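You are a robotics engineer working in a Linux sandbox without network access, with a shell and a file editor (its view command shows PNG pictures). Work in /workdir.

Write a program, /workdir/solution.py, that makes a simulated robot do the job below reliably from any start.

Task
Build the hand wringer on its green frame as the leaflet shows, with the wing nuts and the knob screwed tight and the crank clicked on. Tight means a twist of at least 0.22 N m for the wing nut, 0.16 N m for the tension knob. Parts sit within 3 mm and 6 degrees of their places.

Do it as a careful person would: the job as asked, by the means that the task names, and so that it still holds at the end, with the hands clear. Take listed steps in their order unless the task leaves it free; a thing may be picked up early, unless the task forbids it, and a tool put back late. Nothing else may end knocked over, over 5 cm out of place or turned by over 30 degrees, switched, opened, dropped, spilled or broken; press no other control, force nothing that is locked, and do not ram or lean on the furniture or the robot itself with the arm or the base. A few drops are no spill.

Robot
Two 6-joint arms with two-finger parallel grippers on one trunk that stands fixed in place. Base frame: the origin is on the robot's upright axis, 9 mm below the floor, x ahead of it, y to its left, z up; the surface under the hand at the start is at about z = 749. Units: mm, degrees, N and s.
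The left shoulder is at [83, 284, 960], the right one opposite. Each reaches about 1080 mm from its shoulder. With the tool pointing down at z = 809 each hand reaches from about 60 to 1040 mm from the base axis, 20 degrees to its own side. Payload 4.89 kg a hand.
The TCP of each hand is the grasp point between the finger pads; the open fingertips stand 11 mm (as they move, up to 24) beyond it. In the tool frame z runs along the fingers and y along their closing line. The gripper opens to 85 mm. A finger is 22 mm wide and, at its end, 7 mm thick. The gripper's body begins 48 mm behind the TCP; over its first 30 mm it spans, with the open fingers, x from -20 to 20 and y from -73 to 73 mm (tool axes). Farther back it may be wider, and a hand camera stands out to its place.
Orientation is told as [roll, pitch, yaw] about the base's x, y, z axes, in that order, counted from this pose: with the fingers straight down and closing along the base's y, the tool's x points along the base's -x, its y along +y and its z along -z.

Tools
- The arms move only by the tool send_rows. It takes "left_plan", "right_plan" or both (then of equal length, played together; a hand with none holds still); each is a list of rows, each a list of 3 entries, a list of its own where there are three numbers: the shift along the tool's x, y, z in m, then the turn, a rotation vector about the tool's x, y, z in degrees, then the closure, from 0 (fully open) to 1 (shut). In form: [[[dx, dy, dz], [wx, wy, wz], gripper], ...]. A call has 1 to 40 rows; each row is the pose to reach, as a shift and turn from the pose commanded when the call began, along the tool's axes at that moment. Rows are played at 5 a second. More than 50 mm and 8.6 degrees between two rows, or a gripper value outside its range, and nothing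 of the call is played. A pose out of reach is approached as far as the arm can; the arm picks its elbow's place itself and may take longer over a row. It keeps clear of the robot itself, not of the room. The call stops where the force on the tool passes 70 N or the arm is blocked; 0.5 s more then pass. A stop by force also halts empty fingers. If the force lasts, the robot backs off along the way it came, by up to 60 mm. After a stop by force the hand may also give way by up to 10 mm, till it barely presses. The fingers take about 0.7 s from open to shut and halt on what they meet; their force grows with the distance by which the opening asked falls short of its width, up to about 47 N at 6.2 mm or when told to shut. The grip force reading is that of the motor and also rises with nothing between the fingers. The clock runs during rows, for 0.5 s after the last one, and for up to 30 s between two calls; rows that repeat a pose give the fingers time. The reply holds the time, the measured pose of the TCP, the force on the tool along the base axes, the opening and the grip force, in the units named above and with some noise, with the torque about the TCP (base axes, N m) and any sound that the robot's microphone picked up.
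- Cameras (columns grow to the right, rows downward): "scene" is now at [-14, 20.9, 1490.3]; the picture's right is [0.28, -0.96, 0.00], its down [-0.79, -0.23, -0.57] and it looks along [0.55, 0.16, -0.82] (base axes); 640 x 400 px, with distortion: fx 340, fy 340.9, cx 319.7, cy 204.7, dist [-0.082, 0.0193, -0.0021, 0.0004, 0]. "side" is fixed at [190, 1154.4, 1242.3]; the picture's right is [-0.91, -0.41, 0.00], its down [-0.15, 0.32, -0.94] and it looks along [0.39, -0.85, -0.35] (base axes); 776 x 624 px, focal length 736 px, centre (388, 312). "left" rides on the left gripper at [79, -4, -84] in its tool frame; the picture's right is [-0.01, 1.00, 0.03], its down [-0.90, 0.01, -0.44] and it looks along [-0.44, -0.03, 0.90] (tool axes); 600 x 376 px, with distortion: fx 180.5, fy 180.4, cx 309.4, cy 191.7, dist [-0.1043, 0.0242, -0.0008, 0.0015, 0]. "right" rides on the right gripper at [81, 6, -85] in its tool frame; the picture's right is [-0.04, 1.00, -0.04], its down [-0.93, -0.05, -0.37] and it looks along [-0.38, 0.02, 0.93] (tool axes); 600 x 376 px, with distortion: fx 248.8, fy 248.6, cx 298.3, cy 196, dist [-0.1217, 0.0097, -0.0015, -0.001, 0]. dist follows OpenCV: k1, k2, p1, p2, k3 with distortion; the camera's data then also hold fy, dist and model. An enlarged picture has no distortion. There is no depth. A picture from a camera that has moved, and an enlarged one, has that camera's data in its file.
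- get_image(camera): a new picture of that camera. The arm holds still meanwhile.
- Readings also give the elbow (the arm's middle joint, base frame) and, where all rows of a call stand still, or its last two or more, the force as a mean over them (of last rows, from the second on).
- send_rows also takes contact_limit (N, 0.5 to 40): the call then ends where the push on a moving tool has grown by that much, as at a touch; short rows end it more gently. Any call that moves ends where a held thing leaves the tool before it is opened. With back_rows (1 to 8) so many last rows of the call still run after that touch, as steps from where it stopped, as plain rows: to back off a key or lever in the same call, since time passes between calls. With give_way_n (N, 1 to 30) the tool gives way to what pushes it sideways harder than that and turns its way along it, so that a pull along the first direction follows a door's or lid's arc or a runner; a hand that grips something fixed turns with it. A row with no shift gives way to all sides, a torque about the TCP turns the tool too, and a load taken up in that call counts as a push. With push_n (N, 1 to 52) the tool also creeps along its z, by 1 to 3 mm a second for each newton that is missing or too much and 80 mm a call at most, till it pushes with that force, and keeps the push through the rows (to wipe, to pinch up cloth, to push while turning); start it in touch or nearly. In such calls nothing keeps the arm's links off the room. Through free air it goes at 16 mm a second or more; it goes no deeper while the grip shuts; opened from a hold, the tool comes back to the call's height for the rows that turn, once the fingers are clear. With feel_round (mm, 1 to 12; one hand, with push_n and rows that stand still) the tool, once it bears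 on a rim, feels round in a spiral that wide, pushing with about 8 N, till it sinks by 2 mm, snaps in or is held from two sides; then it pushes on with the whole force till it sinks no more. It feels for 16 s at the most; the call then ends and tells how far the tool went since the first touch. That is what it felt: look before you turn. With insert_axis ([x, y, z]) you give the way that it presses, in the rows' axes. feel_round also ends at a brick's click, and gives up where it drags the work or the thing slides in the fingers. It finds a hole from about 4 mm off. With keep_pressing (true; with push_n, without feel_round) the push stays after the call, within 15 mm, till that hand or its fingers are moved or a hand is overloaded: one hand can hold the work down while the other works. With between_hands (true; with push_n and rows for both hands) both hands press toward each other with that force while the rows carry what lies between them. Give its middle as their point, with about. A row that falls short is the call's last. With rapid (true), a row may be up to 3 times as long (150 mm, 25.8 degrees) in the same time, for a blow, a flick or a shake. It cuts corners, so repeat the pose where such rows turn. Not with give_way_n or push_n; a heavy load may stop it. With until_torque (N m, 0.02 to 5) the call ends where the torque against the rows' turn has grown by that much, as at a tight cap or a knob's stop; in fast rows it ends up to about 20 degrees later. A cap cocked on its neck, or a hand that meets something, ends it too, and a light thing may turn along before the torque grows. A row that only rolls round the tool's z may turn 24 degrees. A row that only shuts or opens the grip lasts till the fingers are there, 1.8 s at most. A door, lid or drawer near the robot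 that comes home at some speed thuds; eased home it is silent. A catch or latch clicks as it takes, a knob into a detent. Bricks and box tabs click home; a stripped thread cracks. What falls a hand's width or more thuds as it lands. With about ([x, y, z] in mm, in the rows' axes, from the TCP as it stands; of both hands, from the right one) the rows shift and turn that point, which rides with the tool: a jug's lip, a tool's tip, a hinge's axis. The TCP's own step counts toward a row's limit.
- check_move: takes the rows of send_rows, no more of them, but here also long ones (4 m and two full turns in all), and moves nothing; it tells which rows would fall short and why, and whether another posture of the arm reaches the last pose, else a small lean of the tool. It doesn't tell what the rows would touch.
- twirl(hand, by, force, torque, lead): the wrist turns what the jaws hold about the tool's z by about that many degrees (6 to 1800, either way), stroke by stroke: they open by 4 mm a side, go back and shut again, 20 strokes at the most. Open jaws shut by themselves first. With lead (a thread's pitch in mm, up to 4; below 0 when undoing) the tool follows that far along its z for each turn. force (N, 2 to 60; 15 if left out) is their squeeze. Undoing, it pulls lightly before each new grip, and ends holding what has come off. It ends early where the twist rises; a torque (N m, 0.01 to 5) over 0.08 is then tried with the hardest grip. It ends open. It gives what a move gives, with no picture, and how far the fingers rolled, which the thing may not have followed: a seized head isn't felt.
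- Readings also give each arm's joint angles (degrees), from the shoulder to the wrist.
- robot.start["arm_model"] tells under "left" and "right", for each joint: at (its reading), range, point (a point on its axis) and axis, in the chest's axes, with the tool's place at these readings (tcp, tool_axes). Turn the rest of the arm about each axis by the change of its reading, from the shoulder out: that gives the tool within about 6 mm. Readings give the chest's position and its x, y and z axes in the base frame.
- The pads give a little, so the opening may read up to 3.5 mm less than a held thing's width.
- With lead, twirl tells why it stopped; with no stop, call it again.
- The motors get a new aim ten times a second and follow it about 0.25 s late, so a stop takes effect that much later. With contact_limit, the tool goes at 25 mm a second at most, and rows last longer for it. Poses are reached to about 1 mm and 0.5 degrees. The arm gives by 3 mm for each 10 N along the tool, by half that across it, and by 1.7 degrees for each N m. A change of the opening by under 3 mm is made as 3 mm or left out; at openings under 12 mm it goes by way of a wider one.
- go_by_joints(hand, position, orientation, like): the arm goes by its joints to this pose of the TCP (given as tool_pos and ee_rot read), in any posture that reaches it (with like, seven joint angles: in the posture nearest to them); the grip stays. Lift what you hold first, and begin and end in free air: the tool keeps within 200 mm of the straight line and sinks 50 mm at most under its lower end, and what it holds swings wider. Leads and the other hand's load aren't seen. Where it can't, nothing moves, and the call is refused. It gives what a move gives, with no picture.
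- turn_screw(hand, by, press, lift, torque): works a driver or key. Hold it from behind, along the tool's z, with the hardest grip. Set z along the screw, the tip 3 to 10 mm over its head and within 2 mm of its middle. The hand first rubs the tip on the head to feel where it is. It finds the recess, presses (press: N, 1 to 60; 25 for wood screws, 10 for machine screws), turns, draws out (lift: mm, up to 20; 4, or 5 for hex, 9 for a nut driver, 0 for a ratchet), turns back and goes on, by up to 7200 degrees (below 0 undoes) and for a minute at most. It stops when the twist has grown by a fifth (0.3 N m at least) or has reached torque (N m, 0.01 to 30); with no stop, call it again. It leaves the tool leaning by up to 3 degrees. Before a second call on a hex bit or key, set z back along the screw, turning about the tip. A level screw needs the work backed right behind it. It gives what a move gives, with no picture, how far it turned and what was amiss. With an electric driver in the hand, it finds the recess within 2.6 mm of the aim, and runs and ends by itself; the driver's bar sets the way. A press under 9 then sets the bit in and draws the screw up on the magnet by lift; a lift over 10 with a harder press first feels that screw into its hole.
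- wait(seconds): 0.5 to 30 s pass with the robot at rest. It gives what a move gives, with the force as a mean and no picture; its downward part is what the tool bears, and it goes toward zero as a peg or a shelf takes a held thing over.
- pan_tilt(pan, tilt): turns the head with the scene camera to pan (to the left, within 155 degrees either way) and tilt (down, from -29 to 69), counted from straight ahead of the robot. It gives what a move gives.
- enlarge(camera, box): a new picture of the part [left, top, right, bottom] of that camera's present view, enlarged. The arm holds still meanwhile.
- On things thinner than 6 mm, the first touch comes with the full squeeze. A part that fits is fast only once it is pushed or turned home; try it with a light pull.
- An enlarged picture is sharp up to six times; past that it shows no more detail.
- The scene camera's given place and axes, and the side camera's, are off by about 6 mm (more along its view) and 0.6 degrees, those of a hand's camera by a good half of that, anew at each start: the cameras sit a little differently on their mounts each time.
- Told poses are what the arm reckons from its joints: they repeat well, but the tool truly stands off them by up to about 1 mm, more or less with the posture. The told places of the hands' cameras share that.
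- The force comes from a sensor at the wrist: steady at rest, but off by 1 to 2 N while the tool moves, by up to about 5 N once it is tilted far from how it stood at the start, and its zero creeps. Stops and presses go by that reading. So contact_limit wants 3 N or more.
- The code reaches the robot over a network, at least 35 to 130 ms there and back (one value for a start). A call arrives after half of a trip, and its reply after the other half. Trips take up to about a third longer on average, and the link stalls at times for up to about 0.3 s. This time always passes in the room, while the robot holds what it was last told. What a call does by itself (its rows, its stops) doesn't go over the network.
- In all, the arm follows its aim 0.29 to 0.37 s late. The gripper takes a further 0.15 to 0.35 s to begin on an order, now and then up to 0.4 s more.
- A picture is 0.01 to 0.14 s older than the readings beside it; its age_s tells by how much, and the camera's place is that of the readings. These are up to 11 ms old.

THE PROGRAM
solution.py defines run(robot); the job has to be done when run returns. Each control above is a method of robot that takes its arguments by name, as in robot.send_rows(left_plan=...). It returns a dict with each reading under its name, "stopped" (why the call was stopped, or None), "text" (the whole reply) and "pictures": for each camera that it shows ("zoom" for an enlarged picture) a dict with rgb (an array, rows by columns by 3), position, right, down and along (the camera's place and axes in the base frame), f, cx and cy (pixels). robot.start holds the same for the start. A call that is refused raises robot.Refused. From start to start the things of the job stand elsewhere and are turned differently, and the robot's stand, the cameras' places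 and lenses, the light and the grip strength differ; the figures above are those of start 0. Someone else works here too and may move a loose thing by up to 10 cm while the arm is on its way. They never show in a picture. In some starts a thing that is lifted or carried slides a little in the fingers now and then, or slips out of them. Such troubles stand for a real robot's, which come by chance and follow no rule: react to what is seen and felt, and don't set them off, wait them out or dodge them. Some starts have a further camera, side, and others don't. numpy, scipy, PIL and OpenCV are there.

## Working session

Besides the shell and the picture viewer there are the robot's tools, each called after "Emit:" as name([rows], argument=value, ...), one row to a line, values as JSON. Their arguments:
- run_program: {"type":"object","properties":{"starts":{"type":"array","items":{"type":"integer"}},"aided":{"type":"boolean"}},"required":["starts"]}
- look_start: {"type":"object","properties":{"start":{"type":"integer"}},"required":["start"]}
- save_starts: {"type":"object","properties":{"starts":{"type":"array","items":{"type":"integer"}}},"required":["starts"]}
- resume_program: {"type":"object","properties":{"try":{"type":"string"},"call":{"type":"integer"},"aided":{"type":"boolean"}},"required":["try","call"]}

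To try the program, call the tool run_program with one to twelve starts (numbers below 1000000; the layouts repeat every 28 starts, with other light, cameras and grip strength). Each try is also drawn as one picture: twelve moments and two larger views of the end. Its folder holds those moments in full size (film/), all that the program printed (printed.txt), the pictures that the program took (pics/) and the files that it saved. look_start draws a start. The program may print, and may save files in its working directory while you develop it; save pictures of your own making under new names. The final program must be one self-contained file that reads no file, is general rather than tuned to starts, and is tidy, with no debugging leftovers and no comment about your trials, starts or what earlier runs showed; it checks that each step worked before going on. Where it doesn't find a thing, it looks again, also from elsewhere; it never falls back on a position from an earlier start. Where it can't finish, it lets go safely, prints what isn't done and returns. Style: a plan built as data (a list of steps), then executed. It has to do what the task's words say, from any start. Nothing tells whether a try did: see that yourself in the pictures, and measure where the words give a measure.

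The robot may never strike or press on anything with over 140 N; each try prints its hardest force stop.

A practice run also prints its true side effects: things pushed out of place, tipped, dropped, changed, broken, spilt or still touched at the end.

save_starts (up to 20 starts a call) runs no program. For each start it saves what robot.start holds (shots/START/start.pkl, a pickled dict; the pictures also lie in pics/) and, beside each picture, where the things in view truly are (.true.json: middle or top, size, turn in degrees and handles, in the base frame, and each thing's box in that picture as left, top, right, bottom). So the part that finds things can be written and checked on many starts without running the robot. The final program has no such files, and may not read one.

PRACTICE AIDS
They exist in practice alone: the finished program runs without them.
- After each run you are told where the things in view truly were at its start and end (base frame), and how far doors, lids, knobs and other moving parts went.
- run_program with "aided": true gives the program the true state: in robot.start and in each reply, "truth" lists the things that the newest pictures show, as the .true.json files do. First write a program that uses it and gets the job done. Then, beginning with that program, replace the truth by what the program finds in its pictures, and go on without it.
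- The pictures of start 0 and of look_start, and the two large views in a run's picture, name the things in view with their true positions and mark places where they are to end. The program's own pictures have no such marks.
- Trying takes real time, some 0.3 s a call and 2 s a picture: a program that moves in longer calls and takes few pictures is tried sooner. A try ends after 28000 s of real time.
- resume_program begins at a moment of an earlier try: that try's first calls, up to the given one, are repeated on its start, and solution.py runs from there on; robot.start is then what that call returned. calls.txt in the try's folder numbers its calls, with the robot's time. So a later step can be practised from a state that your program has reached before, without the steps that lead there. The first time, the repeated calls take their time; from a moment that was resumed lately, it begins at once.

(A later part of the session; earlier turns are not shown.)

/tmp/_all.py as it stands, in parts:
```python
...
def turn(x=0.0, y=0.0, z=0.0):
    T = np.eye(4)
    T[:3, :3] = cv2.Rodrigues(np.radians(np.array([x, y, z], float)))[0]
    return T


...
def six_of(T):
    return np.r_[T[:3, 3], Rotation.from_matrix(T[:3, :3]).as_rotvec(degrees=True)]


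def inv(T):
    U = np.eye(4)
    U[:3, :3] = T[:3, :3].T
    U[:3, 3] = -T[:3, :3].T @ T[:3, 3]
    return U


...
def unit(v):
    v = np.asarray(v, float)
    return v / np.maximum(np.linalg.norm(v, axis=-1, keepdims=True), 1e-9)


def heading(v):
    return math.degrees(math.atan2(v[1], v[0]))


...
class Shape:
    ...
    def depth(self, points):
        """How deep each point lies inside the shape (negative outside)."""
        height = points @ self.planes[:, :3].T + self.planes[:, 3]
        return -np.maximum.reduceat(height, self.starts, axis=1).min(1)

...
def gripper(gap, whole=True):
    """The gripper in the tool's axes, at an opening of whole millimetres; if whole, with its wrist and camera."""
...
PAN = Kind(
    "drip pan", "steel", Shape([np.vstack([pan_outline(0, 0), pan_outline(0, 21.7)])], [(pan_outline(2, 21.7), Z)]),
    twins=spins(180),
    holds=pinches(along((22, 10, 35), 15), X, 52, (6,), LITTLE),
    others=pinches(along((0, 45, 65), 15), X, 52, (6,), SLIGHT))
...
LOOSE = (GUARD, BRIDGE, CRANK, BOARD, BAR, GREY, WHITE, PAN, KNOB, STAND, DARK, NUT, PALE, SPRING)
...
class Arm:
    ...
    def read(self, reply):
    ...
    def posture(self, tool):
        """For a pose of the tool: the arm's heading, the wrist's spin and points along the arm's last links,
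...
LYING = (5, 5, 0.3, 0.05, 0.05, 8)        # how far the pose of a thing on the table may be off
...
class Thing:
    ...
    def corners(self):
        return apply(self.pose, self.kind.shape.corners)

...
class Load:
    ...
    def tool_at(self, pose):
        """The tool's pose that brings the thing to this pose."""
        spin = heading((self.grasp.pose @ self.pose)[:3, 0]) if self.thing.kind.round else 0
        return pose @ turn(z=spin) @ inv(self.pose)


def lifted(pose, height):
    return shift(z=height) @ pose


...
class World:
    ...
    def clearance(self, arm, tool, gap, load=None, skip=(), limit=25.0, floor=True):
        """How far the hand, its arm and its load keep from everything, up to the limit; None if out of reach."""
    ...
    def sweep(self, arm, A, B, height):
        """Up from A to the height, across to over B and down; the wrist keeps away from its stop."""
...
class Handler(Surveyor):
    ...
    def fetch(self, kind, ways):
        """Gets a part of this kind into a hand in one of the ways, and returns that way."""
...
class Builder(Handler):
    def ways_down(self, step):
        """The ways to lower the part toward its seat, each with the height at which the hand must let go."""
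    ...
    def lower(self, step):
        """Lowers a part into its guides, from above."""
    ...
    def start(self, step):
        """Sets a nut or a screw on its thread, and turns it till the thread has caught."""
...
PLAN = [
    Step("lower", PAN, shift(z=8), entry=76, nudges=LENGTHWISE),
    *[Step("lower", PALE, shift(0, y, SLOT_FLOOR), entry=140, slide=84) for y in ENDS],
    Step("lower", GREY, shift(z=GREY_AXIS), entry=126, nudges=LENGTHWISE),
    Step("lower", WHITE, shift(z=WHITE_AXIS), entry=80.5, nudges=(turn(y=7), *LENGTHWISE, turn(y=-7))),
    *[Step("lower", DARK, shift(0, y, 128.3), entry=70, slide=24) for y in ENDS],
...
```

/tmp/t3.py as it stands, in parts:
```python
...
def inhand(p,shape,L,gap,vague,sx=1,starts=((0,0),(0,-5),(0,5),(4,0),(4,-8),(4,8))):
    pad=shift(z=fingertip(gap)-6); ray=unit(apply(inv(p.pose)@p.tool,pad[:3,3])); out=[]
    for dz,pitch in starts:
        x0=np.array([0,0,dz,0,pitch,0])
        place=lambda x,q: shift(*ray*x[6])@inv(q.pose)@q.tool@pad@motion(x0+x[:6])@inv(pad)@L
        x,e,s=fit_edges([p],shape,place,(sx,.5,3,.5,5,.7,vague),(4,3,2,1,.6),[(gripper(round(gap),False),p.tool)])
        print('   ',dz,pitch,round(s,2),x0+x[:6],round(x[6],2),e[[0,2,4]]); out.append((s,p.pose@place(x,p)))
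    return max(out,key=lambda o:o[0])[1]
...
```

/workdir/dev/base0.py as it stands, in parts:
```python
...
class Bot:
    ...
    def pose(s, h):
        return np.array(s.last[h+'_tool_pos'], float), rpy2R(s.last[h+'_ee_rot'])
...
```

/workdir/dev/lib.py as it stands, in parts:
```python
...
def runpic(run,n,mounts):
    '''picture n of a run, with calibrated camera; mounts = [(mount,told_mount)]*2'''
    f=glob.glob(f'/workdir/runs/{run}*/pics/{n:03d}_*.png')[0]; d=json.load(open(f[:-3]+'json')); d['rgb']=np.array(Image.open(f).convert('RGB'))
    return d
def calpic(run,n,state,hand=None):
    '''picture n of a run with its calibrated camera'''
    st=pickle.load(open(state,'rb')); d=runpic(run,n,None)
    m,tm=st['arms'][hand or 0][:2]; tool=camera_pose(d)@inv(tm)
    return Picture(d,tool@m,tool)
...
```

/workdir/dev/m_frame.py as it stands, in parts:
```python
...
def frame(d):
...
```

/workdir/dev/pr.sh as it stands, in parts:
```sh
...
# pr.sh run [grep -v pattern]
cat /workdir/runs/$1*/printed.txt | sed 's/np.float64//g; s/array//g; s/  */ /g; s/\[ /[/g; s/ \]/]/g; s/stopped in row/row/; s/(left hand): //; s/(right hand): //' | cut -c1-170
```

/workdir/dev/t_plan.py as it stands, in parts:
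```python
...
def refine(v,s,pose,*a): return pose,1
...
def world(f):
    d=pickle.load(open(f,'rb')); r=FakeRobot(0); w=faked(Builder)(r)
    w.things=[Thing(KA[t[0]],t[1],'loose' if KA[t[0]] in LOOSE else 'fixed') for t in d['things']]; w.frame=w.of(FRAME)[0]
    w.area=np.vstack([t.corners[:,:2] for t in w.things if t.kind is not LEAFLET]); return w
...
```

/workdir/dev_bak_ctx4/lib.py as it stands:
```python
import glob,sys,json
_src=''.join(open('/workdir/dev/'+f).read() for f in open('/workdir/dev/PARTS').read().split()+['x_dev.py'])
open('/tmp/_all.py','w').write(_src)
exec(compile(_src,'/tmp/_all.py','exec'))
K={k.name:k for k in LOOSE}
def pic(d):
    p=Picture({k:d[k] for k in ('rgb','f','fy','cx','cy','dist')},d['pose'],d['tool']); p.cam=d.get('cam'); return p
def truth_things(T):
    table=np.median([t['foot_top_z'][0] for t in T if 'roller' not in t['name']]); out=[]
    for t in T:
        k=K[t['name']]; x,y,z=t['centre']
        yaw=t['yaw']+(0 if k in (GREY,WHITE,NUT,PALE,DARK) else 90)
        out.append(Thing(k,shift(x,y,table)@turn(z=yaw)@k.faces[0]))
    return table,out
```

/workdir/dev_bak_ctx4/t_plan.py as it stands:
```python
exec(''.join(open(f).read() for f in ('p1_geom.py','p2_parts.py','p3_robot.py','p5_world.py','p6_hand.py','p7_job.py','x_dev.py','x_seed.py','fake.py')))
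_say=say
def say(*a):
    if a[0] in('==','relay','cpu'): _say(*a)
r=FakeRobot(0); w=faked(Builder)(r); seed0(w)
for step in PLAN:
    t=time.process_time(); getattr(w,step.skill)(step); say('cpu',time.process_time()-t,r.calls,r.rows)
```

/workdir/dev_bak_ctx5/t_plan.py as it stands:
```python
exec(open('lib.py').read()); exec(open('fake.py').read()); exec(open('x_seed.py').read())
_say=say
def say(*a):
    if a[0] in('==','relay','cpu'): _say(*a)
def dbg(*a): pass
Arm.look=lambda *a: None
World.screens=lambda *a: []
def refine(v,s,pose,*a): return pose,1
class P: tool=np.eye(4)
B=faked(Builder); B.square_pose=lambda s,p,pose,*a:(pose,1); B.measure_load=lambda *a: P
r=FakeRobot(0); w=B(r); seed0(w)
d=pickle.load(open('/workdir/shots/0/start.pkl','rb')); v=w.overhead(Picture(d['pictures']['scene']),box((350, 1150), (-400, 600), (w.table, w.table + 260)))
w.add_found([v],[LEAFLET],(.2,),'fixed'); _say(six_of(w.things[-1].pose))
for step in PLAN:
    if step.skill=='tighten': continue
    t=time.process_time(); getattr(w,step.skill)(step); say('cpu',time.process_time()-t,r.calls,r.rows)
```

View /tmp/a.png

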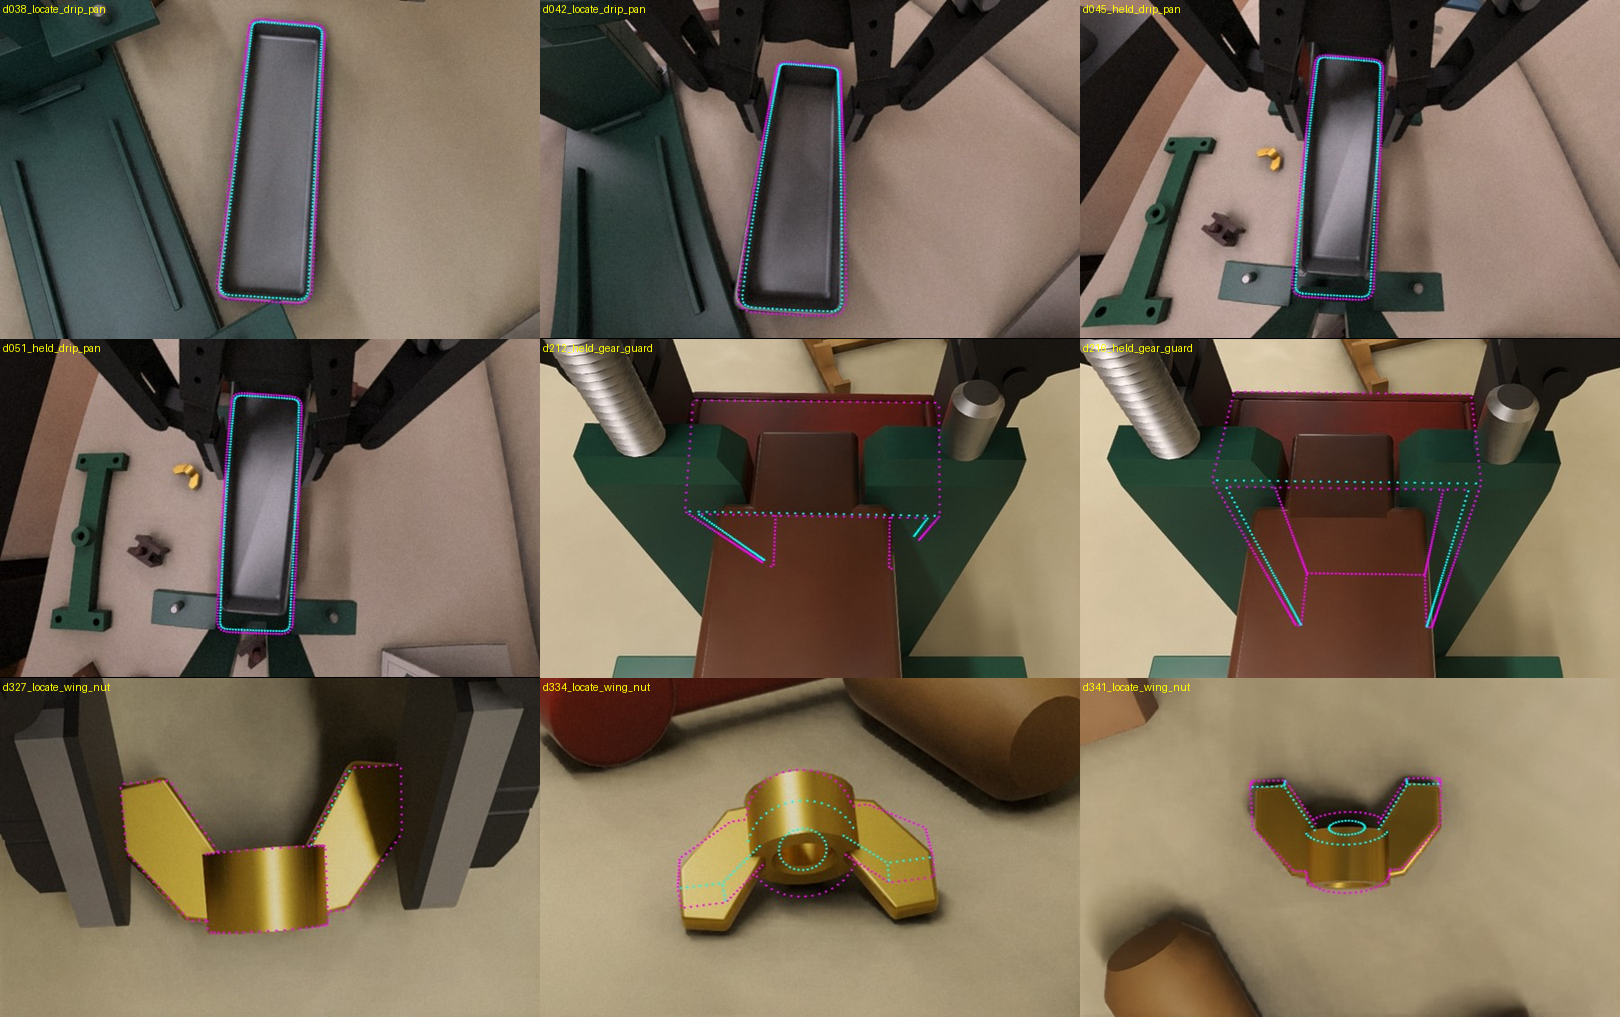

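```bash
cd /workdir/dev && cat > /tmp/t4.py <<'EOF'
exec(open('/tmp/t3.py').read().split("st=pickle")[0])
S='/workdir/runs/029_start30/state_cal.pkl'
st=pickle.load(open(S,'rb')); T=[p for n,p,s in st['things'] if n=='drip pan'][0]
a,b,c=[calpic('029_start30',n,S) for n in (38,42,45)]
T,s=refine([a],PAN.shape,T,LYING,(10,7,4,3,2,1,.6)); print(six_of(T))
for yaw in (0,-2,2):
  U,s2=refine([b],PAN.shape,T@turn(z=yaw),LYING,(3,2,1,.6),[(gripper(52,False),b.tool)]); print(s,s2,six_of(inv(T)@U))
L=inv(b.tool)@T
U=inhand(c,PAN.shape,L,52,1,starts=[(z,p) for z in (0,4) for p in (-7,-14,-21,-28)])
# stable faces
rng=np.random.default_rng(0)
for k in LOOSE:
    sh=k.shape; P=rng.uniform(sh.low,sh.high,(60000,3)); com=P[sh.depth(P)>0].mean(0)
    V=sh.corners[ConvexHull(sh.corners).vertices]-com; E=np.unique(ConvexHull(V).equations.round(4),axis=0)
    D=unit(rng.normal(size=(1500,3)))
    for it in range(1500):
        v=V[(D@V.T).argmax(1)]; g=v-D*(v*D).sum(1)[:,None]; D=unit(D-unit(g)*(0.01 if it<1200 else 0.002))
    n=E[(D@E[:,:3].T).argmax(1),:3]
    key=[(round(math.degrees(math.acos(np.clip(-q[2],-1,1)))),0 if k.round or abs(q[2])>.999 else round(heading(np.abs(q) if len(k.twins)>1 else q))) for q in n]
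    import collections; print(k.name,com.round(1),[(a,round(b/15)) for a,b in collections.Counter(key).most_common(8)])
EOF
python3 /tmp/t4.py; sed -n 43,48p ../runs/029_start29/calls.txt
```

```text
43 126.7 s send_rows
44 135.5 s send_rows
45 136.5 s send_rows
46 138.0 s send_rows
47 139.6 s send_rows
48 141.7 s send_rowsTraceback (most recent call last):
  File "/tmp/t4.py", line 4, in <module>
    a,b,c=[calpic('029_start30',n,S) for n in (38,42,45)]
           ~~~~~~^^^^^^^^^^^^^^^^^^^
  File "<string>", line 21, in calpic
  File "<string>", line 17, in runpic
IndexError: list index out of range
```

View /workdir/runs/029_start29/film.png

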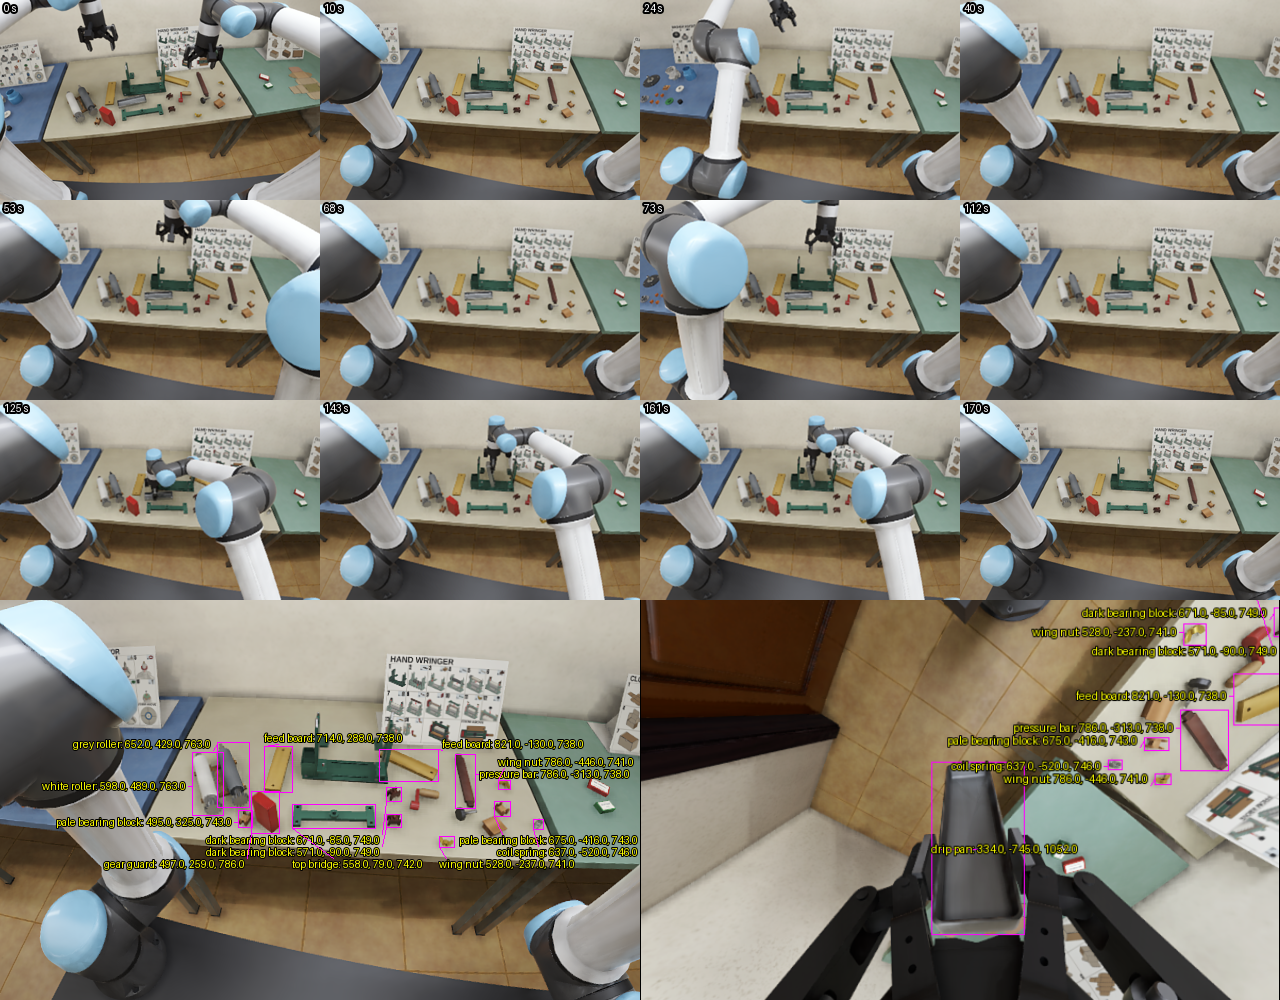

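```bash
cd /workdir/dev && ls ../runs/029_start30/pics | head -60 | tr '\n' ' '; cat > /tmp/t5.py <<'EOF'
__name__='x'; exec(open('/workdir/dev/t_plan.py').read())
w=world('/workdir/runs/029_start29/state_cal.pkl')
og=Arm.follow
def f(s,poses,*a,**k):
    if s.load and len(poses)>10:
        print(len(poses)); 
        for T in poses[::3]+poses[-1:]: print(T[:3,3].round(),np.round(s.posture(T)[:2]))
        raise SystemExit
    return og(s,poses,*a,**k)
Arm.follow=f
w.lower(PLAN[0])
EOF
python3 /tmp/t5.py; python3 -c "
import pickle;s=pickle.load(open('/workdir/shots/1/start.pkl','rb'));print(s['arm_model']['right']['range'],s['arm_model']['left']['range'])"
```

```text
000_left.json 000_left.png 000_right.json 000_right.png 000_scene.json 000_scene.png 000_side.json 000_side.png 005_scene.json 005_scene.png 009_zoom.json 009_zoom.png 012_zoom.json 012_zoom.png 014_zoom.json 014_zoom.png 017_zoom.json 017_zoom.png 022_zoom.json 022_zoom.png 024_zoom.json 024_zoom.png 027_zoom.json 027_zoom.png 029_zoom.json 029_zoom.png 032_zoom.json 032_zoom.png 034_zoom.json 034_zoom.png 038_zoom.json 038_zoom.png 041_zoom.json 041_zoom.png 043_zoom.json 043_zoom.png 046_zoom.json 046_zoom.png 049_zoom.json 049_zoom.png 054_left.json 054_left.png 058_left.json 058_left.png 064_left.json 064_left.png 071_zoom.json 071_zoom.png 078_zoom.json 078_zoom.png 085_zoom.json 085_zoom.png 091_zoom.json 091_zoom.png 098_zoom.json 098_zoom.png 39
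[629. 167. 845.] [36. 68.]
[629. 167. 963.] [36. 68.]
[ 629.  167. 1082.] [36. 68.]
[ 595.   77. 1082.] [32. 50.]
[ 561.  -12. 1082.] [27. 33.]
[ 527. -101. 1082.] [21. 17.]
[ 493. -190. 1082.] [12.  3.]
[ 491. -225. 1078.] [ 8. -1.]
[ 555. -148. 1066.] [15. 15.]
[ 618.  -72. 1055.] [20. 32.]
[ 682.    4. 1043.] [24. 50.]
[ 745.   81. 1032.] [27. 69.]
[745.  81. 934.] [27. 69.]
[745.  81. 868.] [27. 69.]
[[-170.0, 170.0], [-95.0, 112.0], [0.0, 0.0], [2.0, 164.0], [-66.0, 273.0], [-170.0, 170.0], [-175.0, 175.0]] [[-170.0, 170.0], [-95.0, 112.0], [0.0, 0.0], [2.0, 164.0], [-66.0, 273.0], [-170.0, 170.0], [-175.0, 175.0]]
```

```bash
cd /workdir/dev && python3 - <<'EOF'
s=open('lib.py').read()
s=s.replace("f=glob.glob(f'/workdir/runs/{run}*/pics/{n:03d}_*.png')[0];","""R=glob.glob(f'/workdir/runs/{run}')[0]; k=[int(l.split()[0]) for l in open(R+'/calls.txt') if l.split()[-1] in('enlarge','get_image')].index(n)
    f=[q for q in sorted(glob.glob(R+'/pics/*.png'),key=lambda q:int(q.split('/')[-1].split('_')[0])) if '/000_' not in q][k];""")
open('lib.py','w').write(s)
EOF
python3 /tmp/t4.py; cat > /tmp/t5.py <<'EOF'
__name__='x'; exec(open('/workdir/dev/t_plan.py').read())
w=world('/workdir/runs/029_start29/state_cal.pkl')
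st=PLAN[0]; way=w.fetch(st.kind,w.ways_down(st)); arm=way.arm; load=arm.load
A=arm.aim; B=load.tool_at(lifted(w.frame.pose@st.seat,st.entry+14+9))
print([w.clearance(arm,T,52,load) for T in (A,B)])
for h in (1032,1082):
    r,a,s=w.sweep(arm,A,B,h)
    print([[round(w.clearance(arm,T,52,load) or -99,1) for T in q] for q in (r,a,s)])
EOF
python3 /tmp/t5.py | sed 's/np.float64//g; s/[()]//g'
```

```text
[656.27 209.98 740.3    0.    -0.   147.  ]
0.8818629147172877 0.7346251500283726 [ 0.62  0.9   0.2  -0.01 -0.    0.86]
0.8818629147172877 0.8425806822616629 [ 1.42  0.55  0.4   0.01 -0.   -0.02]
0.8818629147172877 0.740781854674495 [ 0.58  0.92  0.22 -0.01 -0.    0.86]
    0 -7 0.47 [  2.54   0.54   2.63   0.09 -12.41  -0.88] -1.26 [0.58 0.7  0.34]
    0 -14 0.51 [  2.     1.09   1.     0.12 -20.86  -1.7 ] -1.02 [0.62 0.74 0.37]
    0 -21 0.56 [  1.25   1.21   0.66   0.11 -23.75  -1.08] -0.58 [0.6  0.73 0.39]
    0 -28 0.71 [  1.38   1.26   0.95   0.04 -28.97   0.17] -0.63 [0.58 0.73 0.33]
    4 -7 0.48 [  2.42   0.56   2.86   0.09 -12.43  -0.9 ] -1.51 [0.58 0.7  0.34]
    4 -14 0.55 [  1.47   0.97   6.47   0.05 -16.97  -1.03] -0.58 [0.6  0.71 0.43]
    4 -21 0.56 [  1.16   1.27   1.21   0.13 -23.72  -1.08] -0.83 [0.6  0.73 0.39]
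    4 -28 0.69 [ -0.25   0.66   2.79  -0.04 -26.5    0.68] 0.11 [0.59 0.73 0.38]
gear guard [ 0.   5.8 59.5] [((90, 90), 40), ((90, -90), 29), ((90, 0), 11), ((90, -180), 10), ((180, 0), 5), ((0, 0), 4)]
top bridge [ 0.1 -0.   6.4] [((180, 0), 44), ((0, 0), 44), ((90, 0), 11), ((90, 90), 1), ((161, 0), 0), ((168, 8), 0), ((173, 23), 0)]
crank [ 41.1 -38.4   0.1] [((0, 0), 48), ((180, 0), 43), ((90, 77), 4), ((95, -133), 2), ((85, -133), 2), ((90, 16), 1), ((32, -132), 0), ((11, -133), 0)]
feed board [0.1 0.  6. ] [((180, 0), 44), ((0, 0), 40), ((90, 0), 15), ((90, 90), 1)]
pressure bar [0.  0.1 6. ] [((180, 0), 36), ((0, 0), 35), ((90, 0), 29), ((90, 90), 0)]
grey roller [-0.   8.3  0. ] [((97, -1), 3), ((172, -5), 2), ((8, -175), 2), ((157, -178), 2), ((23, -2), 2), ((113, -1), 2), ((83, -179), 2), ((8, -5), 2)]
white roller [0.  8.8 0.1] [((97, -1), 4), ((97, -179), 3), ((142, -179), 3), ((67, -1), 3), ((8, -5), 3), ((157, -178), 3), ((53, -1), 3), ((142, -1), 2)]
drip pan [-0.   0.  10.9] [((0, 0), 36), ((180, 0), 35), ((90, 0), 27), ((90, 90), 1)]
tension knob [ 0.1 -0.  48.1] [((75, 0), 77), ((180, 0), 23), ((0, 0), 0)]
wooden stand [-0.  -0.1 11.1] [((0, 0), 31), ((180, 0), 25), ((106, 0), 23), ((106, 90), 21)]
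dark bearing block [-0.  -0.  15.6] [((90, 90), 40), ((90, 0), 17), ((0, 0), 15), ((126, 90), 15), ((143, 0), 11), ((149, 34), 2), ((180, 0), 1)]
wing nut [-0.1  0.   7.6] [((90, 0), 50), ((0, 0), 27), ((125, 0), 19), ((180, 0), 3), ((114, 0), 1)]
pale bearing block [ 0.1 -0.   8.4] [((90, 90), 40), ((0, 0), 27), ((90, 0), 19), ((180, 0), 14)]
coil spring [ 0.  -0.  13.8] [((90, 0), 82), ((0, 0), 9), ((180, 0), 8)]
[6.1032696431829265, 14.09999999999998]
[[1.8, 7.5, 13.9, 25.0, 25.0, 25.0], [25.0, 25.0, 25.0, 25.0, 25.0], [16.3, 14.1, 14.1, 14.1, 14.1]]
[[3.5, 8.0, 15.0, 25.0, 25.0, 25.0, 25.0], [25.0, 25.0, 25.0, -99, -99], [25.0, 23.1, 15.8, 14.1, 14.1, 14.1]]
```

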